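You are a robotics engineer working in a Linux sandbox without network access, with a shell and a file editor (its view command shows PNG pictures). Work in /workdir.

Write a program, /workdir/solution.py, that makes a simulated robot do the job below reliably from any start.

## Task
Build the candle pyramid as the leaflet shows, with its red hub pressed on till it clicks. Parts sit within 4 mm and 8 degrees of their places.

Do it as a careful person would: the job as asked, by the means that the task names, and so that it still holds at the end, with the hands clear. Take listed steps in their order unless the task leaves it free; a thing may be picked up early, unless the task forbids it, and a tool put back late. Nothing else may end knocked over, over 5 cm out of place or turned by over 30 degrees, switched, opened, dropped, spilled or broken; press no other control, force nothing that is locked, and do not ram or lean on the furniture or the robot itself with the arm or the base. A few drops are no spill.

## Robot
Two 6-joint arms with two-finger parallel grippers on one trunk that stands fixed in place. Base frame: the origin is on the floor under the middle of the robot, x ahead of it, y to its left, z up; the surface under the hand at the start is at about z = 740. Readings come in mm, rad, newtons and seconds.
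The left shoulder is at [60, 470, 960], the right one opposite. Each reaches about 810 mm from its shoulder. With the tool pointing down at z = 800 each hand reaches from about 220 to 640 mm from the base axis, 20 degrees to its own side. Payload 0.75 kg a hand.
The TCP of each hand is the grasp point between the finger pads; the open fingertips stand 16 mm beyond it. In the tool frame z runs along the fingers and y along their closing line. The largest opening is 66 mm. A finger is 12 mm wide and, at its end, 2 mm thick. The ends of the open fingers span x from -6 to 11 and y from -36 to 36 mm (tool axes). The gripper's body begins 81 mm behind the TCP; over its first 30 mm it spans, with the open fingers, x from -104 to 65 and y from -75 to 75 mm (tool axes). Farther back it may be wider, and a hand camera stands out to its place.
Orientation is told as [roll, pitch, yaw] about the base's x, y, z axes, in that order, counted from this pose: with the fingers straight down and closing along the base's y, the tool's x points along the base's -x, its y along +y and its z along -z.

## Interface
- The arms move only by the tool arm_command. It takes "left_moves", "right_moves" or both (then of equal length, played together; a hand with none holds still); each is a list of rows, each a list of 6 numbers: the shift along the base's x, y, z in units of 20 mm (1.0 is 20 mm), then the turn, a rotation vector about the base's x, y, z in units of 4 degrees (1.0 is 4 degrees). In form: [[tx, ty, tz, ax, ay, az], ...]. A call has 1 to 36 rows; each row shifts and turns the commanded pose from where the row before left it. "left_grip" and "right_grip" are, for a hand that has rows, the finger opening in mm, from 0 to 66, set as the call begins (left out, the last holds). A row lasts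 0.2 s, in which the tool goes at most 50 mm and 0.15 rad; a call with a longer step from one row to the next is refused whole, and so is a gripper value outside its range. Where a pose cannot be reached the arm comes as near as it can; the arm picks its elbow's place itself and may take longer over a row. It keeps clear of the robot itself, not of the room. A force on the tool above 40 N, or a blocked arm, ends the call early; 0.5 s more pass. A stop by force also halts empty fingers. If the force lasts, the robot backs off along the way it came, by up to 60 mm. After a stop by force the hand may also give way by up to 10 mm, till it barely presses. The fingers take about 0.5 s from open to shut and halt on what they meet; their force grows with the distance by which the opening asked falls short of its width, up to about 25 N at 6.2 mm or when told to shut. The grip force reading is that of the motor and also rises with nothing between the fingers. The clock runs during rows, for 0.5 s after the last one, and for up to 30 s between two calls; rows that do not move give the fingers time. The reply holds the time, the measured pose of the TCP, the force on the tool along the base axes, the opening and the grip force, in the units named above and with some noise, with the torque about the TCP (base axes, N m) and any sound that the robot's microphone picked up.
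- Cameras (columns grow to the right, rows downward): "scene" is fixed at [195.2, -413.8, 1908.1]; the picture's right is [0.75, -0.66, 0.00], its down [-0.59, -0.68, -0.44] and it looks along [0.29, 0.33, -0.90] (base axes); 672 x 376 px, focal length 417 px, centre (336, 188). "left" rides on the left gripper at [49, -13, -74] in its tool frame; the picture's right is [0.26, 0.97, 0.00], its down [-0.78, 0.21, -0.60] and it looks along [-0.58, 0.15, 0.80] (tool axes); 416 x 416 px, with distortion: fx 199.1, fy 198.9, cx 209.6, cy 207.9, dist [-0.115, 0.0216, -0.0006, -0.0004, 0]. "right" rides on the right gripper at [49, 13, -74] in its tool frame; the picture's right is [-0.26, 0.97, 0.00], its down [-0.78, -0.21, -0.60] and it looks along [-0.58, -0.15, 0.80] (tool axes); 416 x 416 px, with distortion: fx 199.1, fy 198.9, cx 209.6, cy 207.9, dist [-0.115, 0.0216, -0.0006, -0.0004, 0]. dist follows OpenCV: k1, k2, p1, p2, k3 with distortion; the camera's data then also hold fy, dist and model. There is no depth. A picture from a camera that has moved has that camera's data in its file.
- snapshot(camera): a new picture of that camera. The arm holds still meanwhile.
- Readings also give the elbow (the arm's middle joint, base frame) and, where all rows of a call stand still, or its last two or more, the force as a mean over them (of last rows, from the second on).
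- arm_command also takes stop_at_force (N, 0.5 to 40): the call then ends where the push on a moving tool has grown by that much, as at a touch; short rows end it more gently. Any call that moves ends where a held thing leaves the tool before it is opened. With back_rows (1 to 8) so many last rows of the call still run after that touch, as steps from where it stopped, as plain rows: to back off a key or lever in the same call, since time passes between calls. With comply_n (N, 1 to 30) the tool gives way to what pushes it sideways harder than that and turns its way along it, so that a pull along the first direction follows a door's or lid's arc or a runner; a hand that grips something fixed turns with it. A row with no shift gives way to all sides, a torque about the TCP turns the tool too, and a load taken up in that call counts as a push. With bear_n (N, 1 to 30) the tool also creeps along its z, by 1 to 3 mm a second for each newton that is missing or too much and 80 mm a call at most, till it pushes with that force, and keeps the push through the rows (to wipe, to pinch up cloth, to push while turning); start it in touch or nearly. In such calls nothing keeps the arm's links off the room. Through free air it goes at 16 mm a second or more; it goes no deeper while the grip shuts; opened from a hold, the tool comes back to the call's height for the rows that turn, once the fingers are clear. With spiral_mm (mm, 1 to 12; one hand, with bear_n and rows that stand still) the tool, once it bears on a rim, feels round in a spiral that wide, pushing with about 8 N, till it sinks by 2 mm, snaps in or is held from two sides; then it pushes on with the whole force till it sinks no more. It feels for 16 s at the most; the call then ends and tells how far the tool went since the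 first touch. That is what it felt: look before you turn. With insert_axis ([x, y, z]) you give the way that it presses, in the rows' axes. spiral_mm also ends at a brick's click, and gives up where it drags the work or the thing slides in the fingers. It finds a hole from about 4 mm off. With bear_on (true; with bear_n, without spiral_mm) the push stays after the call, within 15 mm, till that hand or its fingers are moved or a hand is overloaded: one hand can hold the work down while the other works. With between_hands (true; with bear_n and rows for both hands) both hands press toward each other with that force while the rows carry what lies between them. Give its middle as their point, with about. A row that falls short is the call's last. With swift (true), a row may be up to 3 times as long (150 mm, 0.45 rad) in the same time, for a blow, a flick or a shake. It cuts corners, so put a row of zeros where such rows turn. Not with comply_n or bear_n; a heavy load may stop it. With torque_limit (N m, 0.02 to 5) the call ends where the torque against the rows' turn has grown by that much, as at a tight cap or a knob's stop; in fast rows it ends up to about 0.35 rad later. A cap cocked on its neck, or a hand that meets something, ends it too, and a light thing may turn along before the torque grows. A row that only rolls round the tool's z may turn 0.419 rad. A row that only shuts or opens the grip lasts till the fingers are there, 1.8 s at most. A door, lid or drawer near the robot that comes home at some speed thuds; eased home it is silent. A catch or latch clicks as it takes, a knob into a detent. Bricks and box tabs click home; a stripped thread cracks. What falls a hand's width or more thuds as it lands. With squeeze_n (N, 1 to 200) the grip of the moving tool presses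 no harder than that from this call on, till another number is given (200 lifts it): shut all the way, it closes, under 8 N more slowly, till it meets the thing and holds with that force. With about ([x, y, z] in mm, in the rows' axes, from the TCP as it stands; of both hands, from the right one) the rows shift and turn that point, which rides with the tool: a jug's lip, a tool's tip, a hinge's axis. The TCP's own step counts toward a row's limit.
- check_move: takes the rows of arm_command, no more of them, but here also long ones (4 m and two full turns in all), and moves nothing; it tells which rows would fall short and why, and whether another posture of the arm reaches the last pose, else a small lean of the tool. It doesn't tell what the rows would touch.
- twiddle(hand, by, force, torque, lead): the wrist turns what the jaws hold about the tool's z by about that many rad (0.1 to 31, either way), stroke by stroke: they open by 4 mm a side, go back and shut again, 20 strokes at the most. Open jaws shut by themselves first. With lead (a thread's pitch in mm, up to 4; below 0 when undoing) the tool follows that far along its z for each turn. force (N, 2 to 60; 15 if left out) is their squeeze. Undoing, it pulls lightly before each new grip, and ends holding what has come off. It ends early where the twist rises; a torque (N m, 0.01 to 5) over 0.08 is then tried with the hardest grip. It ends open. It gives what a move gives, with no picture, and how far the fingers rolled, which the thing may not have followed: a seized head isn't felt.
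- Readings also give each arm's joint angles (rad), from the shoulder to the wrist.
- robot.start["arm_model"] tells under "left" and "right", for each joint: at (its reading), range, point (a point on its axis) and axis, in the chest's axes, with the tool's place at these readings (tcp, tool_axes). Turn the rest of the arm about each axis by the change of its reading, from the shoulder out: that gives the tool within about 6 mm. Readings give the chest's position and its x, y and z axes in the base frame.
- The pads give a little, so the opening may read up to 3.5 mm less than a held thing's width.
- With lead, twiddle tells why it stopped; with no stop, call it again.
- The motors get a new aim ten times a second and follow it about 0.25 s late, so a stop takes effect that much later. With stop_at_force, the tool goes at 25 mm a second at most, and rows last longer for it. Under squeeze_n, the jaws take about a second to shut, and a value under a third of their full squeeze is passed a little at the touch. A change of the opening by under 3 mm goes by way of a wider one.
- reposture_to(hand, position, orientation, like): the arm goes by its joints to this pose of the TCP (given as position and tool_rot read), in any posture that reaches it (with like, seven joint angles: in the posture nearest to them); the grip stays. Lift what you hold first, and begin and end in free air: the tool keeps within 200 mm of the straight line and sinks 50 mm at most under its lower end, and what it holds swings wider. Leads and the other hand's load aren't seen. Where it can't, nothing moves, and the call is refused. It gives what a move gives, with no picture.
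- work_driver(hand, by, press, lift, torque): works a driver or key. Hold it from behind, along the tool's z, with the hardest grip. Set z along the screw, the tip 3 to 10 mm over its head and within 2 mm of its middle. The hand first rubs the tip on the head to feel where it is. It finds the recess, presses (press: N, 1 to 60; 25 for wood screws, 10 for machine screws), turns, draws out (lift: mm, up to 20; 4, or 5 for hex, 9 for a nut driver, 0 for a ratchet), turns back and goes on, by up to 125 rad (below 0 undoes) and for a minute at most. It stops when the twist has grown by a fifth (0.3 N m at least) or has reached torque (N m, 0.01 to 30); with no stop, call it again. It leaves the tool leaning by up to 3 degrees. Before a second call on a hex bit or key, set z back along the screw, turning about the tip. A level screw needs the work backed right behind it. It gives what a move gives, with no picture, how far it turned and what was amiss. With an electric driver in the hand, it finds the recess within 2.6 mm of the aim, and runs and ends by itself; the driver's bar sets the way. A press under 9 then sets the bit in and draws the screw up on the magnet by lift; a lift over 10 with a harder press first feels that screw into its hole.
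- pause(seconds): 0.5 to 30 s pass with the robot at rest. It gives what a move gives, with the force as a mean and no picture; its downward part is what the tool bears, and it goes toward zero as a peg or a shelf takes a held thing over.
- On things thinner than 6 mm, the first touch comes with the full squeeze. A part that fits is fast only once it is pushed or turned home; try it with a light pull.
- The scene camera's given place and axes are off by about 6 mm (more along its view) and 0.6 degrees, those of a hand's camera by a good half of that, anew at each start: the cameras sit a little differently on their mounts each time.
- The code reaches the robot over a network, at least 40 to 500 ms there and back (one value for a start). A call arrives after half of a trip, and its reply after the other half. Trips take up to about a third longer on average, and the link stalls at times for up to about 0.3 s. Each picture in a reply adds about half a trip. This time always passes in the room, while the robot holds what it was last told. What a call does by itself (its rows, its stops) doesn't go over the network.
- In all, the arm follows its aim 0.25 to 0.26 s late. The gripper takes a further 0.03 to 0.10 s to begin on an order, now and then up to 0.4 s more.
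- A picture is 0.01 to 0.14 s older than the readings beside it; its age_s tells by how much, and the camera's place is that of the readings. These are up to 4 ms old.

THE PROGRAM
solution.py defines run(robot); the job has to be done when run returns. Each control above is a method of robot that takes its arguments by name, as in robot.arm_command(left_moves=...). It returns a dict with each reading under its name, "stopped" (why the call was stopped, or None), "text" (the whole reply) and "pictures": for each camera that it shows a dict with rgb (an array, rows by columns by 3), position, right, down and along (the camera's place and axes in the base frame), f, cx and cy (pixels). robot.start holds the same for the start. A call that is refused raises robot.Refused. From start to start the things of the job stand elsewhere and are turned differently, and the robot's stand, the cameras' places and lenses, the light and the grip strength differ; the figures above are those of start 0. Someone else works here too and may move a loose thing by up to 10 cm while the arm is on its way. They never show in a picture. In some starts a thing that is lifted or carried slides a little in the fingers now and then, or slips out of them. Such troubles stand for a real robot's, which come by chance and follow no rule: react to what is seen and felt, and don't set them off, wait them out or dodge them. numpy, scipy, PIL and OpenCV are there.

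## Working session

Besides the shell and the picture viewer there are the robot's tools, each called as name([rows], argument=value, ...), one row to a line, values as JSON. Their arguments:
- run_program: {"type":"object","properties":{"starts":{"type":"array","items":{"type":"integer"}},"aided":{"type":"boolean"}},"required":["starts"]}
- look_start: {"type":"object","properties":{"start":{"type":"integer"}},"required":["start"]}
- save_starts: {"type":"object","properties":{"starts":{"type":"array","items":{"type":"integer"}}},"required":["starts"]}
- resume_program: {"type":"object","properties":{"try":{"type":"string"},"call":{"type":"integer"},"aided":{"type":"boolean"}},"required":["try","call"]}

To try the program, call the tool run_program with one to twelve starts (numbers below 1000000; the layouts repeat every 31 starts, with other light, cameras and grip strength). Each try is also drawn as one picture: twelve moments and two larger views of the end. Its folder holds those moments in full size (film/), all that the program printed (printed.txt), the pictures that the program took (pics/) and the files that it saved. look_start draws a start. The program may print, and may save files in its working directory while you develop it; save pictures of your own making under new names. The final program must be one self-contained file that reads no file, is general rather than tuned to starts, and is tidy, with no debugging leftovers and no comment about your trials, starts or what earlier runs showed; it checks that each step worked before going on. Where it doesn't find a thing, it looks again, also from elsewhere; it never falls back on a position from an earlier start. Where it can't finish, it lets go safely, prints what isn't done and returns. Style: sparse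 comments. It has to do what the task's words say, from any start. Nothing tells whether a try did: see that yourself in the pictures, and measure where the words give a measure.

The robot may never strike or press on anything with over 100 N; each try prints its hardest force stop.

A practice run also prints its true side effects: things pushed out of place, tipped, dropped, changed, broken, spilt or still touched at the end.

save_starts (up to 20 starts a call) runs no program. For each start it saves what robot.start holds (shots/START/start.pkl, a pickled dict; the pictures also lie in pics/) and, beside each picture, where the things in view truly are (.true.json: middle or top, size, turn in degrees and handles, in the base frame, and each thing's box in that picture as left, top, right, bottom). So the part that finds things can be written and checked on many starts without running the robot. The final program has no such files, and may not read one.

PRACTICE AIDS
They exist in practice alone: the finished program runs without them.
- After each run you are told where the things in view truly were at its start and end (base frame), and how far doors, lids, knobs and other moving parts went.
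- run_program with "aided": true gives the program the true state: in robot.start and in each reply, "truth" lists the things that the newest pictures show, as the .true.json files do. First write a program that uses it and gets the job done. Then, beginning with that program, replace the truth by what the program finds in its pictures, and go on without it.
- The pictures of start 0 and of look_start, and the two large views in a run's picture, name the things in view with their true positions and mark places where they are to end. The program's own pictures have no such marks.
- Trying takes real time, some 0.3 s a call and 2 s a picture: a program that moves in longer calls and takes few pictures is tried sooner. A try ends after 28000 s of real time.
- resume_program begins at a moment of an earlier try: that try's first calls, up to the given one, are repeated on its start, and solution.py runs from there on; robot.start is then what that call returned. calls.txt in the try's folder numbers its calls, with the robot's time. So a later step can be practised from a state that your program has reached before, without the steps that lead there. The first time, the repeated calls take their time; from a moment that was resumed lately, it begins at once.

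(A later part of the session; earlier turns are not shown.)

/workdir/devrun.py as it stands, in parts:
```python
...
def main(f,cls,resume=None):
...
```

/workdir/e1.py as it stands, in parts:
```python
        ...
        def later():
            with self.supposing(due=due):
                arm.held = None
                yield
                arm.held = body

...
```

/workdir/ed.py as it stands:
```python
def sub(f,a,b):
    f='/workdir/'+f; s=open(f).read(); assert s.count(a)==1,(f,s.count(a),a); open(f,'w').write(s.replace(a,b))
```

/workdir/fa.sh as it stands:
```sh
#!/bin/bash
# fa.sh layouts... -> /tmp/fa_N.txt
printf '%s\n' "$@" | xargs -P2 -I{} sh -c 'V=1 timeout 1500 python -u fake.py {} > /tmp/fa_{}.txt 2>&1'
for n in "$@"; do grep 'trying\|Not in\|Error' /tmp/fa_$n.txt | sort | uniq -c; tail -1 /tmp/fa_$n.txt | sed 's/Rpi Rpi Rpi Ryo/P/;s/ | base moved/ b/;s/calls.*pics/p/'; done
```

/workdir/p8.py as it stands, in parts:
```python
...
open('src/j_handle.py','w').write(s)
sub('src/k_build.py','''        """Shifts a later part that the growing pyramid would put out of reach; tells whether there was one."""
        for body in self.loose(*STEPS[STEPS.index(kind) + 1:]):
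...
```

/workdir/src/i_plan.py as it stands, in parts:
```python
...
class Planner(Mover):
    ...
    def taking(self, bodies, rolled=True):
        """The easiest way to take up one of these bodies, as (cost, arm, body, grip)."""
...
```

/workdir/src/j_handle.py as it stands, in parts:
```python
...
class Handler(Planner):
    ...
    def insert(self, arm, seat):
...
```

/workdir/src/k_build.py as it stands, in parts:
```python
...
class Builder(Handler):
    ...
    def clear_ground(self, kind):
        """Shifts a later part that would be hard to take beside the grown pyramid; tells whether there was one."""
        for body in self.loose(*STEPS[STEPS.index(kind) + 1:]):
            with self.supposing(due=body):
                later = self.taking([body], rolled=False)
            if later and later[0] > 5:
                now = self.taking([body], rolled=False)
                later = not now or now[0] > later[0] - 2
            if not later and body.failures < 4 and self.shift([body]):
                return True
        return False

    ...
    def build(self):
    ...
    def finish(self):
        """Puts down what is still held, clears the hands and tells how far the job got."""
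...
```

View /workdir/v/a.png

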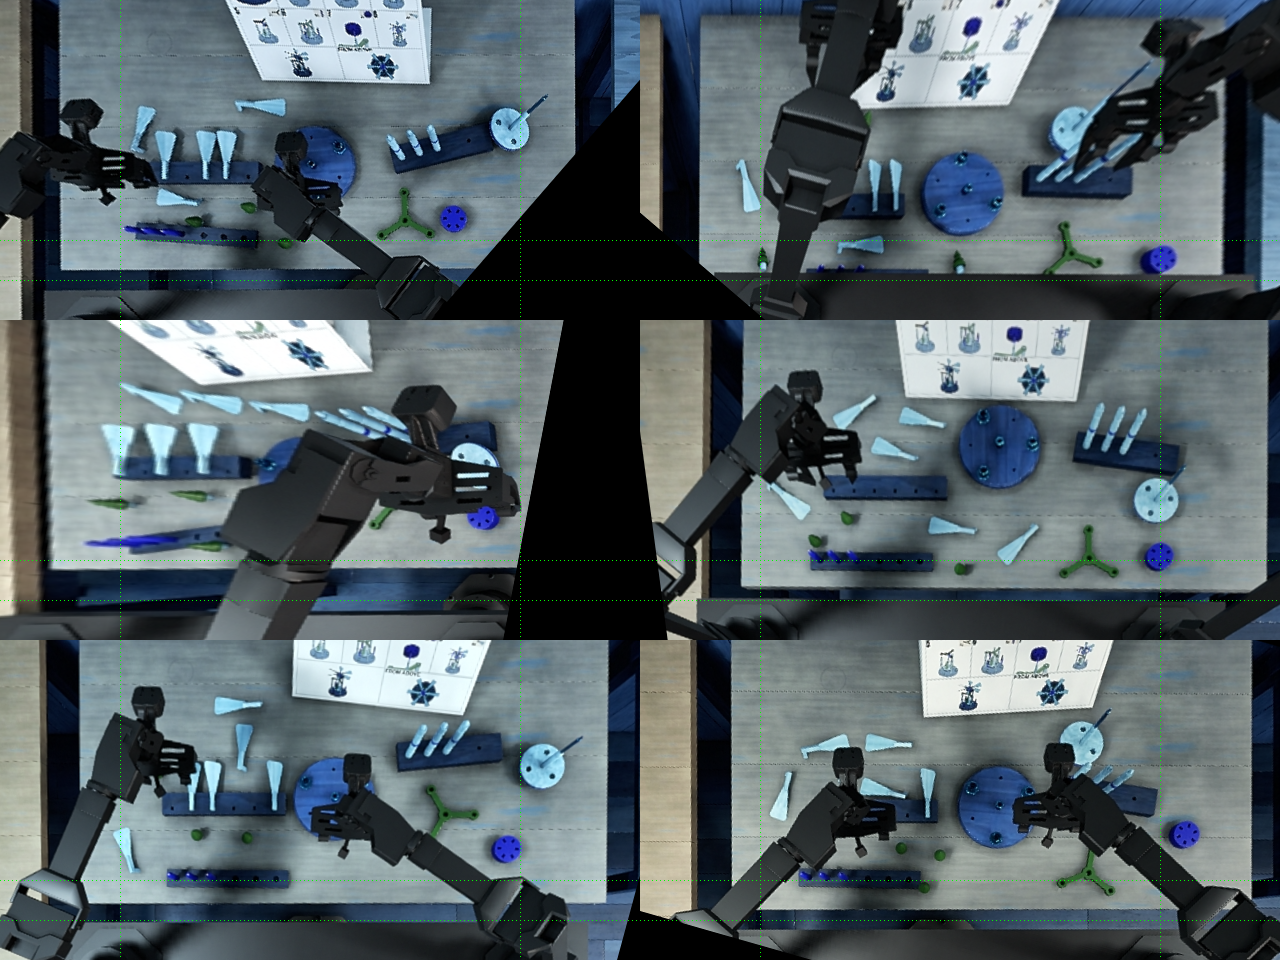

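```bash
cd /workdir && python - <<'E'
from ed import sub
sub('src/k_build.py',"""                later = self.taking([body], rolled=False)
            if later and later[0] > 5:
""","""                later = self.taking([body], rolled=body.failures > 0)
            if later and later[0] > 5 and not body.failures:
""")
E
nproc; (./fa.sh 10 7 11 29 5 17 $(seq 0 4) 6 8 9 $(seq 12 16) $(seq 18 28) 30 > /tmp/fa_all.txt 2>&1 &) ; cat full.py devrun.py
```

```text
2
import sys; sys.path.insert(0,'/workdir')
from devrun import *
def job(M): M.build(); M.finish()
run=main(job,Builder)
from dev import *
import traceback,contextlib,re
def slim(r):
    r=dict(r)
    if r.get('pictures'): r['pictures']={n:{k:v for k,v in d.items() if k!='rgb'} for n,d in r['pictures'].items()}
    return r
class Logged:
    def __init__(s,rb):
        s.rb=rb; s.truth=None; s.start=rb.start; s.Refused=rb.Refused; s.n=0; s.f=open('log.pks','wb'); s.put(('start',None,slim(rb.start)))
    def put(s,x): pickle.dump(x,s.f); s.f.flush()
    def __getattr__(s,n):
        def f(**k):
            if s.n>1450: raise RuntimeError('call cap')
            r=getattr(s.rb,n)(**k); s.n+=1; s.truth=r.get('truth') or s.truth; s.put((n,k,slim(r))); return r
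        return f
def pr(P): return (np.array(P.p),np.array(P.R))
class Dev:
    "mixin: records the estimate after each picture"
    def record(s,pic):
        s.robot.put(('pic',s.robot.n,dict(name=pic.name,pose=pr(pic.pose),white=pic.white,tag=getattr(s,'tag',''),
            bodies=[(b.kind,SHAPES.index(b.shape) if b.shape in SHAPES else None,pr(b.pose),b.lost,getattr(b.parent,'name',getattr(b.parent,'kind',None))) for b in s.bodies],
            arms={k:(pr(a.pose),a.width,a.q) for k,a in s.arms.items()},
            fits={(s.bodies.index(b) if b in s.bodies else b.name):(f.count,f.support,getattr(f,'surprise',-1),pr(f.pose),f.outline.flat.astype('f4') if f.count else None) for b,f in pic.fits.items()})))
    def study(s,pic,*a,**k):
        super().study(pic,*a,**k); s.record(pic)
    def discover(s,pic,*a,**k):
        was=[pic.fits.get(b) for b in s.bodies]; t=time.process_time(); super().discover(pic,*a,**k); s.record(pic)
        print(s.robot.n,pic.name,'discover %.1fs'%(time.process_time()-t),[(b.kind,RESTS.index(pic.fits[b].rest),*b.pose.p[:2].round().astype(int).tolist(),round(float(pic.fits[b].support),2)) for b,w in zip(s.bodies,was) if pic.fits.get(b) is not w and hasattr(pic.fits[b],'rest')],'unsure',' '.join(b.kind[:2]+'%.1f'%b.trust*bool(b.shape) for b in s.bodies if not b.sure))
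    def save(s,name):
        d=dict(s.__dict__,n=s.robot.n+s.__dict__.get('n0',0)); d.pop('robot'); Pk(open(name,'wb')).dump(d)
    def checkpoint(s):
        n=s.robot.n+s.__dict__.get('n0',0); s.save(f'ck_{n}.pkl'); print('== checkpoint',n,'t=%.0f'%s.last['time'],'cpu %.0f'%time.process_time())
    def log(s,*a):
        print(s.robot.n,*[x/U6 if getattr(x,'shape',0)==(6,) else round(float(x),2) if isinstance(x,float) else x for x in a])
    def report(s,arm,host,seat,what):
        b=arm.held; X=(host.pose*seat).inv()*b.pose; J=s.known.relative(host,b); sg=np.sqrt(np.diag(J@s.known.cov@J.T))[:3]
        T=getattr(s.robot,'truth',None) or []; T=T.get('things',[]) if isinstance(T,dict) else T
        def off(b):
            c=b.pose(b.shape.centre); d=[np.array(t['centre'])-c for t in T if b.kind in t['name'].split()[-1]]
            return min(d,key=norm) if d else None
        g,g0=off(b),off(s.base)
        if g is not None and g0 is not None and 2.2<norm(g-g0)<40: what+=' OFF%s'%(g-g0).round(0)
        s.log(what,X.p.round(1),'tilt',(X.R[:2,2]/DEG).round(1),*['yaw %.1f'%(heading(X.R[:,0])/DEG)]*(b.kind in('yoke','vane')),'sig %.1f'%sg.max(),'Fz',arm.force[2],s.fitnote,s.hear())
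        s.fitnote=''
    fitnote=''
    def reach(s,arm,goal,tolerance=0.8,point=(0,0,0),*a,**k):
        s.errs=[]; s.want=goal(point),point; super().reach(arm,goal,tolerance,point,*a,**k); s.fitnote+=' e'+'>'.join('%.1f'%e for e in s.errs); s.want=None
    want=None
    def slide(s,arm,*a,**k):
        r=super().slide(arm,*a,**k)
        if s.want: s.errs.append(norm(arm.pose(s.want[1])-s.want[0]))
        return r
    def hear(s):
        r=s.last; ks=[k for k in r if not k.startswith(('left','right','chest')) and k not in ('stopped','text','truth','pictures','time','taken','arm_model','stops so far')]
        return ' '.join('%s=%r'%(k,r[k]) for k in ks)+' '.join(l for l in r['text'].split('\n') if re.search('click|thud|sound|heard|crack',l))+(str(r['stopped']) if r['stopped'] else '')
    def look(s,name,*a,**k):
        p=super().look(name,*a,**k); s.fitnote=s.fitnote[-45:]+' %s:'%name[0].upper()+','.join('%s%d/%d'%(getattr(b,'kind','f')[:2],f.count,f.support*100) for b,f in p.fits.items() if f.count)[:60]; return p
    def call(s,c,**k):
        r=super().call(c,**k); h=s.hear()
        if h or 'out of reach' in r['text']: s.log('!!',h,'OUT OF REACH'*('out of reach' in r['text']))
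        return r
def shared():
    return SHAPES+[x for p in PARTS.values() for x in p.seats]
class Pk(pickle.Pickler):
    def persistent_id(s,o):
        if isinstance(o,(Shape,Pose)):
            for i,x in enumerate(shared()):
                if x is o: return i
class Un(pickle.Unpickler):
    def persistent_load(s,i): return shared()[i]
def load(name,cls,robot=None):
    M=object.__new__(type('D',(Dev,cls),{})); M.__dict__.update(Un(open(name,'rb')).load()); M.robot=robot or type('R',(),dict(n=0,put=lambda *a:0))(); M.n0=M.n; return M
def main(f,cls,resume=None):
    def run(robot):
        rb=Logged(robot); out=sys.stdout; t=time.process_time()
        with contextlib.redirect_stdout(open('out.txt','w',buffering=1)):
            try:
                if resume:
                    M=load(glob.glob('/workdir/runs/'+resume)[0],cls,rb); print('resume gap',[norm(np.array(robot.start[h+'_position'])-M.last[h+'_position']) for h in HANDS])
                else: M=type('D',(Dev,cls),{})(rb)
                f(M)
            except Exception: traceback.print_exc(file=sys.stdout); print(traceback.format_exc()[-100:],file=out)
            print('cpu',time.process_time()-t,'calls',rb.n)
    return run
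```

```bash
cd /workdir && cat > solution.py <<'E'
import sys; sys.path.insert(0,'/workdir')
from devrun import *
class Short(Builder):
    def proceed(s):
        if s.robot.n>330: s.finish(); raise SystemError('enough')
        return super().proceed()
    def plan(s,kind,*a):
        if kind=='turntable': s.finish(); raise SystemError('enough')
        return super().plan(kind,*a)
def job(M): M.build(); M.finish()
run=main(job,Short)
E
```

```text
(no output)
```

run_program(starts=[255,258,259,277,253,265], aided=true)

```text
start 255: the program ran to its end; ended at 325 s after 139 calls; force stops 0; side effects: none; picture: runs/031_start255/film.png
truly, at the start (base frame, mm): pyramid base middle [405.0, -153.0, 760.0], turned -92.0 degrees; turntable middle [640.0, -427.0, 844.0], turned 15.0 degrees; little fir tree middle [553.0, 62.0, 772.0], turned -52.0 degrees; pyramid candle middle [228.0, 233.0, 782.0], turned -84.0 degrees; little fir tree middle [344.0, 190.0, 772.0], turned 90.0 degrees; pyramid candle middle [233.0, 188.0, 782.0], turned -84.0 degrees; little fir tree middle [257.0, -237.0, 772.0], turned -68.0 degrees; pyramid candle middle [237.0, 144.0, 782.0], turned -84.0 degrees; turned pillar middle [475.0, -309.0, 841.0], turned -90.0 degrees; turned pillar middle [474.0, -354.0, 841.0], turned -90.0 degrees; turned pillar middle [474.0, -399.0, 841.0], turned -90.0 degrees; three-armed yoke middle [289.0, -351.0, 745.0], turned -92.0 degrees; pyramid vane middle [558.0, 332.0, 747.0], turned -117.0 degrees; pyramid vane middle [458.0, 215.0, 765.0], turned 0.0 degrees; pyramid vane middle [287.0, 399.0, 747.0], turned 103.0 degrees; pyramid vane middle [458.0, 115.0, 765.0], turned 0.0 degrees
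truly, at the end (base frame, mm): pyramid base middle [361.0, -125.0, 760.0], turned -88.0 degrees; turntable middle [640.0, -427.0, 844.0], turned 15.0 degrees; little fir tree middle [553.0, 62.0, 772.0], turned -52.0 degrees; pyramid candle middle [228.0, 233.0, 782.0], turned -84.0 degrees; little fir tree middle [344.0, 190.0, 772.0], turned 90.0 degrees; pyramid candle middle [233.0, 188.0, 782.0], turned -84.0 degrees; little fir tree middle [257.0, -237.0, 772.0], turned -68.0 degrees; pyramid candle middle [237.0, 144.0, 782.0], turned -84.0 degrees; turned pillar middle [475.0, -309.0, 841.0], turned -90.0 degrees; turned pillar middle [474.0, -354.0, 841.0], turned -90.0 degrees; turned pillar middle [474.0, -399.0, 841.0], turned -90.0 degrees; three-armed yoke middle [289.0, -351.0, 745.0], turned -92.0 degrees; pyramid vane middle [393.0, 392.0, 747.0], turned 3.0 degrees; pyramid vane middle [458.0, 215.0, 765.0], turned 0.0 degrees; pyramid vane middle [287.0, 399.0, 747.0], turned 103.0 degrees; pyramid vane middle [458.0, 115.0, 765.0], turned 0.0 degrees
ror('enough')
                                      ^^^^^^^^^^^^^^^^^^^^^^^^^^^
SystemError: enough

start 258: the program ran to its end; ended at 204 s after 82 calls; force stops 0; side effects: none; picture: runs/031_start258/film.png
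truly, at the start (base frame, mm): pyramid base middle [498.0, 12.0, 760.0], turned -85.0 degrees; turntable middle [490.0, -423.0, 835.0], turned 132.0 degrees; little fir tree middle [454.0, 251.0, 772.0], turned 147.0 degrees; pyramid candle middle [338.0, 414.0, 782.0], turned -83.0 degrees; little fir tree middle [435.0, 442.0, 772.0], turned -19.0 degrees; pyramid candle middle [343.0, 369.0, 782.0], turned -83.0 degrees; little fir tree middle [332.0, 217.0, 772.0], turned 44.0 degrees; pyramid candle middle [349.0, 325.0, 782.0], turned -83.0 degrees; turned pillar middle [577.0, -232.0, 841.0], turned -84.0 degrees; turned pillar middle [581.0, -277.0, 841.0], turned -84.0 degrees; turned pillar middle [586.0, -321.0, 841.0], turned -84.0 degrees; three-armed yoke middle [433.0, -221.0, 745.0], turned 168.0 degrees; pyramid vane middle [562.0, 425.0, 765.0], turned 0.0 degrees; pyramid vane middle [697.0, 377.0, 747.0], turned -113.0 degrees; pyramid vane middle [563.0, 325.0, 765.0], turned 0.0 degrees; pyramid vane middle [666.0, 65.0, 747.0], turned -98.0 degrees
truly, at the end (base frame, mm): pyramid base middle [406.0, 31.0, 760.0], turned -89.0 degrees; turntable middle [490.0, -423.0, 835.0], turned 132.0 degrees; little fir tree middle [454.0, 251.0, 772.0], turned 147.0 degrees; pyramid candle middle [338.0, 414.0, 782.0], turned -83.0 degrees; little fir tree middle [435.0, 442.0, 772.0], turned -19.0 degrees; pyramid candle middle [343.0, 369.0, 782.0], turned -83.0 degrees; little fir tree middle [332.0, 217.0, 772.0], turned 44.0 degrees; pyramid candle middle [349.0, 325.0, 782.0], turned -83.0 degrees; turned pillar middle [577.0, -232.0, 841.0], turned -84.0 degrees; turned pillar middle [581.0, -277.0, 841.0], turned -84.0 degrees; turned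 pillar middle [586.0, -321.0, 841.0], turned -84.0 degrees; three-armed yoke middle [433.0, -221.0, 745.0], turned 168.0 degrees; pyramid vane middle [562.0, 425.0, 765.0], turned 0.0 degrees; pyramid vane middle [430.0, 348.0, 747.0], turned -112.0 degrees; pyramid vane middle [563.0, 325.0, 765.0], turned 0.0 degrees; pyramid vane middle [665.0, 64.0, 747.0], turned -98.0 degrees
ror('enough')
                                      ^^^^^^^^^^^^^^^^^^^^^^^^^^^
SystemError: enough

start 259: the program ran to its end; ended at 216 s after 75 calls; force stops 0; side effects: none; picture: runs/031_start259/film.png
truly, at the start (base frame, mm): pyramid base middle [489.0, -61.0, 760.0], turned -90.0 degrees; turntable middle [676.0, -440.0, 835.0], turned -10.0 degrees; little fir tree middle [311.0, -60.0, 772.0], turned -80.0 degrees; pyramid candle middle [271.0, 323.0, 782.0], turned -90.0 degrees; little fir tree middle [642.0, 421.0, 772.0], turned -47.0 degrees; pyramid candle middle [272.0, 278.0, 782.0], turned -90.0 degrees; little fir tree middle [346.0, 127.0, 772.0], turned -46.0 degrees; pyramid candle middle [272.0, 233.0, 782.0], turned -90.0 degrees; turned pillar middle [583.0, -238.0, 841.0], turned -96.0 degrees; turned pillar middle [579.0, -283.0, 841.0], turned -96.0 degrees; turned pillar middle [574.0, -328.0, 841.0], turned -96.0 degrees; three-armed yoke middle [406.0, -321.0, 745.0], turned -130.0 degrees; pyramid vane middle [347.0, 341.0, 747.0], turned 81.0 degrees; pyramid vane middle [498.0, 460.0, 747.0], turned 174.0 degrees; pyramid vane middle [524.0, 238.0, 765.0], turned 2.0 degrees; pyramid vane middle [656.0, 45.0, 747.0], turned 69.0 degrees
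truly, at the end (base frame, mm): pyramid base middle [489.0, -61.0, 760.0], turned -90.0 degrees; turntable middle [676.0, -440.0, 835.0], turned -10.0 degrees; little fir tree middle [311.0, -60.0, 772.0], turned -80.0 degrees; pyramid candle middle [271.0, 323.0, 782.0], turned -90.0 degrees; little fir tree middle [642.0, 421.0, 772.0], turned -47.0 degrees; pyramid candle middle [272.0, 278.0, 782.0], turned -90.0 degrees; little fir tree middle [346.0, 127.0, 772.0], turned -46.0 degrees; pyramid candle middle [272.0, 233.0, 782.0], turned -90.0 degrees; turned pillar middle [583.0, -238.0, 841.0], turned -96.0 degrees; turned pillar middle [579.0, -283.0, 841.0], turned -96.0 degrees; turned pillar middle [574.0, -328.0, 841.0], turned -96.0 degrees; three-armed yoke middle [406.0, -321.0, 745.0], turned -130.0 degrees; pyramid vane middle [347.0, 341.0, 747.0], turned 81.0 degrees; pyramid vane middle [498.0, 460.0, 747.0], turned 174.0 degrees; pyramid vane middle [524.0, 240.0, 764.0], turned 2.0 degrees; pyramid vane middle [488.0, -336.0, 747.0], turned 96.0 degrees
ror('enough')
                                      ^^^^^^^^^^^^^^^^^^^^^^^^^^^
SystemError: enough

start 277: the program ran to its end; ended at 247 s after 102 calls; force stops 0; side effects: none; picture: runs/031_start277/film.png
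truly, at the start (base frame, mm): pyramid base middle [479.0, -108.0, 760.0], turned -95.0 degrees; turntable middle [629.0, -308.0, 844.0], turned 84.0 degrees; little fir tree middle [280.0, 73.0, 772.0], turned 43.0 degrees; pyramid candle middle [306.0, 358.0, 782.0], turned -91.0 degrees; little fir tree middle [376.0, 130.0, 772.0], turned -128.0 degrees; pyramid candle middle [305.0, 313.0, 782.0], turned -91.0 degrees; little fir tree middle [359.0, 35.0, 772.0], turned 119.0 degrees; pyramid candle middle [304.0, 268.0, 782.0], turned -91.0 degrees; turned pillar middle [522.0, -273.0, 841.0], turned -99.0 degrees; turned pillar middle [516.0, -317.0, 841.0], turned -99.0 degrees; turned pillar middle [509.0, -362.0, 841.0], turned -99.0 degrees; three-armed yoke middle [335.0, -338.0, 745.0], turned -99.0 degrees; pyramid vane middle [508.0, 421.0, 747.0], turned 162.0 degrees; pyramid vane middle [508.0, 265.0, 765.0], turned 0.0 degrees; pyramid vane middle [626.0, 317.0, 747.0], turned -76.0 degrees; pyramid vane middle [521.0, 173.0, 747.0], turned 74.0 degrees
truly, at the end (base frame, mm): pyramid base middle [361.0, -105.0, 760.0], turned 30.0 degrees; turntable middle [629.0, -308.0, 844.0], turned 84.0 degrees; little fir tree middle [280.0, 73.0, 772.0], turned 43.0 degrees; pyramid candle middle [306.0, 358.0, 782.0], turned -91.0 degrees; little fir tree middle [376.0, 130.0, 772.0], turned -128.0 degrees; pyramid candle middle [305.0, 313.0, 782.0], turned -91.0 degrees; little fir tree middle [359.0, 35.0, 772.0], turned 119.0 degrees; pyramid candle middle [304.0, 268.0, 782.0], turned -91.0 degrees; turned pillar middle [522.0, -273.0, 841.0], turned -99.0 degrees; turned pillar middle [516.0, -317.0, 841.0], turned -99.0 degrees; turned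 pillar middle [509.0, -362.0, 841.0], turned -99.0 degrees; three-armed yoke middle [335.0, -338.0, 745.0], turned -99.0 degrees; pyramid vane middle [508.0, 421.0, 747.0], turned 162.0 degrees; pyramid vane middle [508.0, 265.0, 765.0], turned 0.0 degrees; pyramid vane middle [374.0, 355.0, 747.0], turned -83.0 degrees; pyramid vane middle [536.0, 225.0, 747.0], turned 62.0 degrees
ror('enough')
                                      ^^^^^^^^^^^^^^^^^^^^^^^^^^^
SystemError: enough

start 253: the program ran to its end; ended at 243 s after 98 calls; force stops 0; side effects: none; picture: runs/031_start253/film.png
truly, at the start (base frame, mm): pyramid base middle [409.0, -133.0, 760.0], turned -88.0 degrees; turntable middle [702.0, -449.0, 844.0], turned 121.0 degrees; little fir tree middle [245.0, -181.0, 772.0], turned -114.0 degrees; pyramid candle middle [235.0, 262.0, 782.0], turned -92.0 degrees; pyramid candle middle [233.0, 217.0, 782.0], turned -92.0 degrees; little fir tree middle [582.0, 190.0, 772.0], turned 129.0 degrees; pyramid candle middle [232.0, 172.0, 782.0], turned -92.0 degrees; turned pillar middle [488.0, -340.0, 841.0], turned -90.0 degrees; turned pillar middle [488.0, -385.0, 841.0], turned -90.0 degrees; turned pillar middle [488.0, -430.0, 841.0], turned -90.0 degrees; three-armed yoke middle [306.0, -353.0, 745.0], turned 53.0 degrees; pyramid vane middle [531.0, 349.0, 747.0], turned -80.0 degrees; pyramid vane middle [330.0, 250.0, 747.0], turned 83.0 degrees; pyramid vane middle [458.0, 165.0, 765.0], turned 0.0 degrees; pyramid vane middle [535.0, 82.0, 747.0], turned -17.0 degrees; pyramid vane middle [581.0, -296.0, 747.0], turned -103.0 degrees
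truly, at the end (base frame, mm): pyramid base middle [368.0, -134.0, 760.0], turned -90.0 degrees; turntable middle [702.0, -449.0, 844.0], turned 121.0 degrees; little fir tree middle [245.0, -181.0, 772.0], turned -114.0 degrees; pyramid candle middle [235.0, 262.0, 782.0], turned -92.0 degrees; little fir tree middle [449.0, 360.0, 772.0], turned 12.0 degrees; pyramid candle middle [233.0, 217.0, 782.0], turned -92.0 degrees; little fir tree middle [582.0, 190.0, 772.0], turned 129.0 degrees; pyramid candle middle [232.0, 172.0, 782.0], turned -92.0 degrees; turned pillar middle [488.0, -340.0, 841.0], turned -90.0 degrees; turned pillar middle [488.0, -385.0, 841.0], turned -90.0 degrees; turned pillar middle [488.0, -430.0, 841.0], turned -90.0 degrees; three-armed yoke middle [306.0, -353.0, 745.0], turned 53.0 degrees; pyramid vane middle [531.0, 349.0, 747.0], turned -80.0 degrees; pyramid vane middle [330.0, 250.0, 747.0], turned 83.0 degrees; pyramid vane middle [458.0, 166.0, 764.0], turned 0.0 degrees; pyramid vane middle [535.0, 82.0, 747.0], turned -17.0 degrees
ror('enough')
                                      ^^^^^^^^^^^^^^^^^^^^^^^^^^^
SystemError: enough

start 265: the program ran to its end; ended at 159 s after 54 calls; force stops 0; side effects: none; picture: runs/031_start265/film.png
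truly, at the start (base frame, mm): pyramid base middle [571.0, -88.0, 760.0], turned 1.0 degrees; turntable middle [433.0, -465.0, 844.0], turned 5.0 degrees; little fir tree middle [333.0, 359.0, 772.0], turned 88.0 degrees; pyramid candle middle [289.0, 350.0, 782.0], turned -90.0 degrees; little fir tree middle [268.0, 6.0, 772.0], turned -176.0 degrees; pyramid candle middle [289.0, 305.0, 782.0], turned -90.0 degrees; little fir tree middle [389.0, 282.0, 772.0], turned 90.0 degrees; pyramid candle middle [289.0, 260.0, 782.0], turned -90.0 degrees; turned pillar middle [568.0, -298.0, 841.0], turned -98.0 degrees; turned pillar middle [562.0, -342.0, 841.0], turned -98.0 degrees; turned pillar middle [556.0, -387.0, 841.0], turned -98.0 degrees; three-armed yoke middle [317.0, -310.0, 745.0], turned -89.0 degrees; pyramid vane middle [441.0, 435.0, 747.0], turned -130.0 degrees; pyramid vane middle [638.0, 101.0, 747.0], turned 72.0 degrees; pyramid vane middle [373.0, 25.0, 747.0], turned 79.0 degrees; pyramid vane middle [561.0, 169.0, 747.0], turned 67.0 degrees
truly, at the end (base frame, mm): pyramid base middle [490.0, -75.0, 760.0], turned 31.0 degrees; turntable middle [433.0, -465.0, 844.0], turned 5.0 degrees; little fir tree middle [333.0, 359.0, 772.0], turned 88.0 degrees; pyramid candle middle [289.0, 350.0, 782.0], turned -90.0 degrees; little fir tree middle [268.0, 6.0, 772.0], turned -176.0 degrees; pyramid candle middle [289.0, 305.0, 782.0], turned -90.0 degrees; little fir tree middle [389.0, 282.0, 772.0], turned 90.0 degrees; pyramid candle middle [289.0, 260.0, 782.0], turned -90.0 degrees; turned pillar middle [568.0, -298.0, 841.0], turned -98.0 degrees; turned pillar middle [562.0, -342.0, 841.0], turned -98.0 degrees; turned pillar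 middle [556.0, -387.0, 841.0], turned -98.0 degrees; three-armed yoke middle [317.0, -310.0, 745.0], turned -89.0 degrees; pyramid vane middle [441.0, 435.0, 747.0], turned -130.0 degrees; pyramid vane middle [638.0, 101.0, 747.0], turned 72.0 degrees; pyramid vane middle [373.0, 25.0, 747.0], turned 79.0 degrees; pyramid vane middle [561.0, 169.0, 747.0], turned 67.0 degrees
ror('enough')
                                      ^^^^^^^^^^^^^^^^^^^^^^^^^^^
SystemError: enough
```

```bash
cd /workdir; for s in 255 258 259 277 253 265; do echo "--- $s"; grep -v 'discover\|checkpoint\|^  \|Traceback' runs/031_start$s/out.txt | cut -c1-170; done; cat /tmp/fa_all.txt
```

```text
--- 255
30 at grip [-0.03  0.22 -1.07 -0.19  0.08  0.4 ]
32 closed 5.3 [-1.02  0.84 -1.79 -0.08  0.38  0.43]
32 overturned
34 lifted 5.3 [ 2.16 -4.42  0.5   0.56 -1.87 -1.14]
34 meeting -1.06 [384. 148. 896.] 93.79 [3. 0. 5.]
50 at grip [ 0.91 -0.52 -0.36 -0.16 -0.26  0.12]
52 closed 8.2 [ 1.01 -1.14 -1.17 -0.16 -0.24  0.19]
56 put down vane 2.52 [ 407. -427.  756.] 36.0
68 site [ 404. -158.  740.] 6.62 [(2.9, array([ 360., -130.]))]
75 at grip [-0.11 -0.33  0.42  0.27  0.22 -0.45]
77 closed 17.3 [-0.53 -1.04  1.26  0.17  0.1  -0.28]
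79 lifted 17.3 [ 0.13 -0.14  0.39  0.45 -0.34 -0.23]
79 put down base 3.34 [ 360. -130.  740.] 0.0
89 site [ 361. -130.  740.] 2.22 []
100 at grip [-1.47 -0.3  -0.17 -0.7   0.01  0.28]
103 closed 8.8 [ 0.83  1.55 -0.18 -0.43 -0.08  0.5 ]
105 lifted 8.8 [ 1.17 -0.47 -3.15 -1.52  1.14  0.07]
105 put down vane 4.57 [338. 384. 756.] 36.0
114 site [ 360. -130.  740.] 2.22 []
122 at grip [ 0.3  -0.19  0.97 -0.5  -0.27  0.65]
124 closed 8.6 [-1.65  0.24 -0.35 -0.2   0.29  0.37]
126 lifted 8.6 [ 1.31  0.03  0.9  -1.15 -5.17  0.23]
126 put down vane 5.12 [389. 325. 756.] 36.0
133 !! stopped in row 1 (left hand)='the held thing left the tool; the commanded pose is now the measured one'stopped in row 1 (left hand): the held thing left the tool; 
133 lost vane [392. 325. 740.]
turntable: the vane slipped out; trying again
137 site [ 360. -131.  740.] 2.23 []
Not in place: 1 x turntable, 3 x tree, 3 x pillar, 1 x yoke, 3 x candle, 1 x hub, 6 x vane
SystemError: enough
cpu 76.39362997299999 calls 139
--- 258
15 site [500.   6. 740.] 3.04 [(0.9, array([430., -10.]))]
18 lost base [500.   6. 740.]
turntable: the base is not where it was; trying again
22 site [407.  26. 740.] 0.47 []
32 at grip [-0.47  0.07  0.39 -0.1  -0.01  0.35]
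34 closed 8.9 [-3.27  0.13 -1.92 -0.34  0.57  0.16]
36 lifted 8.9 [-1.2   0.5   0.15  0.11 -0.21 -0.53]
36 put down vane 5.83 [452. 394. 756.] 36.0
45 site [408.  27. 740.] 0.48 []
53 at grip [ 0.63 -0.41  0.29 -0.28  0.15 -0.12]
55 closed 8.7 [-1.27  1.16 -0.85 -0.31  0.7   0.09]
57 lifted 8.7 [ 1.32 -0.76  0.66 -0.06 -5.07 -0.52]
57 put down vane 14.04 [538.  94. 756.] 36.0
69 site [409.  27. 740.] 0.51 []
77 lost vane [676. 109. 755.]
turntable: the vane is not where it was; trying again
81 site [409.  27. 740.] 0.51 []
Not in place: 1 x turntable, 3 x tree, 3 x pillar, 1 x yoke, 3 x candle, 1 x hub, 6 x vane
SystemError: enough
cpu 62.798024643999995 calls 82
--- 259
19 site [492. -56. 740.] 3.23 []
25 at grip [ 0.49  0.22  0.3  -0.5  -0.23  0.13]
27 closed 8.2 [-0.88  1.33  0.7   0.04 -0.    0.18]
30 lifted 8.2 [ 0.75  0.21  0.33 -1.26  0.62  0.15]
30 put down vane 6.63 [433. 178. 756.] 36.0
39 site [492. -55. 740.] 3.26 []
44 down [-8.8  4.7  9.8] [1.82 2.09 5.17]
45 shoved [-7.8  5.9  7.5] [ -7.28 -50.48   0.  ] [  0.56 -39.12   4.47]
46 lost vane [636. -32. 755.]
51 site [492. -55. 740.] 3.15 []
58 at grip [ 0.83 -0.47 -0.53  0.72  0.15 -0.05]
60 closed 7.9 [ 1.06 -1.05  0.62  0.48 -0.12  0.03]
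62 lifted 7.9 [ 0.28 -0.02 -0.02 -0.86  0.65 -0.02]
62 put down vane 3.06 [ 498. -385.  756.] 36.0
73 site [492. -55. 740.] 3.19 []
Not in place: 1 x turntable, 3 x tree, 3 x pillar, 1 x yoke, 3 x candle, 1 x hub, 6 x vane
SystemError: enough
cpu 66.636168641 calls 75
--- 277
19 site [ 485. -114.  740.] 7.79 [(2.0, array([ 360., -120.]))]
28 at grip [-0.41  0.57 -0.14  0.04  0.14 -0.55]
30 closed 17.6 [-0.19 -0.66 -0.06  0.17  0.31 -0.94]
31 !! stopped in row 9 (right hand)='the held thing left the tool; the commanded pose is now the measured one'stopped in row 9 (right hand): the held thing left the tool;
31 lost base [ 483. -115.  740.]
turntable: the base slipped out; trying again
40 site [ 483. -115.  739.] 7.6 [(2.0, array([ 360., -110.]))]
48 at grip [0.35 0.12 0.33 0.15 0.08 0.33]
50 closed 17.7 [-2.   -0.26 -0.14  0.21  0.25  0.45]
52 lifted 17.7 [-0.72  0.27  0.58 -0.32 -0.81  0.23]
52 put down base 2.66 [ 370. -110.  740.] 0.0
60 site [ 371. -108.  740.] 1.93 []
70 at grip [-0.28  0.79 -0.11 -0.3   0.5   0.97]
72 closed 11.5 [ 0.5   0.71  1.58 -0.32  0.39  0.8 ]
74 lifted 7.5 [-0.84 -0.03 -0.88  1.31 -1.72 -0.63]
74 put down vane 5.73 [379. 406. 756.] 36.0
88 site [ 371. -108.  740.] 1.93 []
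94 down [-8.9  5.9  2.8] [ 1.49  1.08 -0.14]
95 shoved [ 8.3 -9.8 -1.1] [ 6.2  75.75  0.  ] [ 0.1  61.45 -0.03]
96 lost vane [521. 182. 756.]
101 site [ 371. -107.  740.] 1.91 []
Not in place: 1 x turntable, 3 x tree, 3 x pillar, 1 x yoke, 3 x candle, 1 x hub, 6 x vane
SystemError: enough
cpu 61.819404778 calls 102
--- 253
29 rack placed candle [0. 0. 0.] [233. 138. 740.] -0.1
29 site [ 412. -132.  740.] 5.34 [(2.9, array([ 360., -120.]))]
36 at grip [-0.37  0.04 -0.17  0.09  0.02 -0.4 ]
38 closed 17.0 [-0.55 -1.56 -0.49  0.03  0.21 -0.51]
40 lifted 16.4 [-0.15  0.04  0.06  0.21 -0.14  0.48]
40 put down base 3.37 [ 370. -130.  740.] 0.0
49 site [ 370. -131.  740.] 2.44 []
60 at grip [-0.21 -0.28 -0.83 -0.39 -0.26  0.38]
62 closed 8.8 [-0.49 -0.43 -0.13 -0.32 -0.1   0.35]
65 lifted 8.8 [ 0.73  0.2   0.11  0.05  1.23 -0.29]
65 put down vane 3.72 [356.  20. 756.] 36.0
74 site [ 370. -131.  740.] 2.46 []
81 at grip [-0.09 -0.3  -0.43  0.37  0.35 -0.27]
83 closed 10.1 [-1.44 -1.26 -1.5   0.08  0.57 -0.02]
85 lifted 8.3 [ 0.58  0.02  0.63  1.28 -0.87  1.31]
85 put down vane 1.96 [ 380. -470.  756.] 36.0
96 site [ 370. -131.  740.] 2.48 []
Not in place: 1 x turntable, 3 x tree, 3 x pillar, 1 x yoke, 3 x candle, 1 x hub, 6 x vane
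SystemError: enough
cpu 65.67178405700001 calls 98
--- 265
27 rack placed candle [0. 0. 0.] [292. 227. 740.] -0.1
27 site [573. -85. 740.] 15.89 [(5.3, array([490., -70.]))]
38 at grip [ 0.09 -0.62 -0.21  0.17 -0.21 -0.29]
40 closed 16.6 [-1.25  0.14 -0.9   0.15 -0.09 -0.2 ]
42 lifted 16.6 [-1.03 -0.13  0.35  0.04 -1.49  0.09]
42 put down base 5.79 [490. -70. 740.] 0.0
52 site [489. -73. 739.] 4.6 []
Not in place: 1 x turntable, 3 x tree, 3 x pillar, 1 x yoke, 3 x candle, 1 x hub, 6 x vane
SystemError: enough
cpu 53.955351914000005 calls 54
```

```bash
cd /workdir && cat t56.py sh.py; python t56.py 031_start255 left 124 134; python t56.py 031_start277 right 28 32; sed -n '/^69 site/,$p' runs/031_start258/out.txt | cut -c1-220 | head -20
```

```text
from devrun import *
import pickle
def recs(run):
    f=open(f'runs/{run}/log.pks','rb'); out=[]
    while True:
        try: x=pickle.load(f)
        except EOFError: return out
        if x[0]!='pic': out.append(x)
if __name__=='__main__':
    R=recs(sys.argv[1]); h=sys.argv[2]
    for i in range(int(sys.argv[3]),int(sys.argv[4])+1):
        n,k,r=R[i]
        if h+'_position' not in r: continue
        print(i,n,{a:(len(b) if a.endswith('moves') else b) for a,b in k.items()},np.round(r[h+'_position']),np.round(r[h+'_joint angles'],2),np.round(r[h+'_wrist_force']),r[h+'_width'],r['stopped'],[l[:300] for l in r['text'].split('\n') if 'reach' in l])
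"sh.py run first last [scale cols dots]: overlay sheet of the pictures of these calls"
from dev import *
run=sys.argv[1]; a,b=int(sys.argv[2]),int(sys.argv[3]); s=float(sys.argv[4]) if len(sys.argv)>4 else 1
cols=int(sys.argv[5]) if len(sys.argv)>5 else 4; dots=len(sys.argv)<7 or sys.argv[6]=='1'
if os.path.exists('v/a.png'): os.remove('v/a.png')
sheet([overlay(p,s,dots=dots) for p in pics(run,lambda i,r:a<=i<=b)],cols=cols)
124 arm_command {'left_moves': 1, 'left_grip': 0.0, 'squeeze_n': 200} [567.  -8. 771.] [ 0.7   1.1   0.    0.9   0.41  0.46 -1.61] [-0.  1.  2.] 8.6 None []
125 arm_command {'left_moves': 9} [564.  -8. 800.] [ 0.71  1.04  0.    0.91  0.36  0.52 -1.56] [ 9. -6. -5.] 8.6 None []
127 arm_command {'left_moves': 36} [473. 285. 915.] [0.16 0.39 0.   1.66 0.69 1.17 1.43] [ 9. -2. -3.] 8.6 None []
128 arm_command {'left_moves': 18} [387. 340. 799.] [-0.05  0.61  0.    1.95  0.88  1.24  2.32] [-4. -1.  3.] 8.6 None []
130 arm_command {'left_moves': 7} [377. 338. 773.] [-0.05  0.66  0.    2.    0.93  1.16  2.24] [3. 0. 2.] 8.6 None []
131 arm_command {'left_moves': 2} [373. 338. 773.] [-0.05  0.66  0.    2.01  0.93  1.16  2.24] [ 6.  0. -5.] 8.6 None []
132 arm_command {'left_moves': 8} [377. 337. 766.] [-0.05  0.68  0.    2.    0.95  1.16  2.22] [-5. -2.  5.] 5.8 None []
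133 arm_command {'left_moves': 1} [376. 338. 764.] [-0.05  0.69  0.    2.    0.94  1.15  2.22] [ 0. -1.  1.] 0.0 stopped in row 1 (left hand): the held thing left the tool; the commanded pose is now the measured one []
134 arm_command {'left_moves': 1} [376. 338. 764.] [-0.05  0.69  0.    2.    0.94  1.15  2.22] [ 1. -0. -1.] 0.0 None []
29 arm_command {'right_moves': 1, 'right_grip': 0.0, 'squeeze_n': 6} [ 478. -108.  781.] [ 0.55  0.82  0.    1.33  0.62  0.9  -1.6 ] [-8. -6.  3.] 18.1 None []
30 arm_command {'right_moves': 1, 'right_grip': 0.0, 'squeeze_n': 200} [ 478. -108.  781.] [ 0.55  0.82  0.    1.33  0.62  0.9  -1.6 ] [-7. -6.  3.] 17.6 None []
31 arm_command {'right_moves': 9} [ 476. -109.  815.] [ 0.55  0.76  0.    1.32  0.59  0.97 -1.55] [-4. -1.  0.] 0.3 stopped in row 9 (right hand): the held thing left the tool; the commanded pose is now the measured one []
32 arm_command {'left_moves': 1} [ 476. -109.  815.] [ 0.55  0.76  0.    1.32  0.59  0.97 -1.55] [-3. -2.  1.] 0.3 None []
69 site [409.  27. 740.] 0.51 []
77 lost vane [676. 109. 755.]
77 left discover 0.7s [] unsure va-0.1
turntable: the vane is not where it was; trying again
== checkpoint 81 t=192 cpu 57
81 site [409.  27. 740.] 0.51 []
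Not in place: 1 x turntable, 3 x tree, 3 x pillar, 1 x yoke, 3 x candle, 1 x hub, 6 x vane
Traceback (most recent call last):
  File "/workdir/devrun.py", line 81, in run
    f(M)
    ~^^^
  File "solution.py", line 10, in job
    def job(M): M.build(); M.finish()
                ~~~~~~~^^
  File "/workdir/src/k_build.py", line 220, in build
    if self.proceed():
       ~~~~~~~~~~~~^^
  File "solution.py", line 6, in proceed
    return super().proceed()
           ~~~~~~~~~~~~~~~^^
```

```bash
cd /workdir && python sh.py 031_start258 72 80
```

```text
(no output)
```

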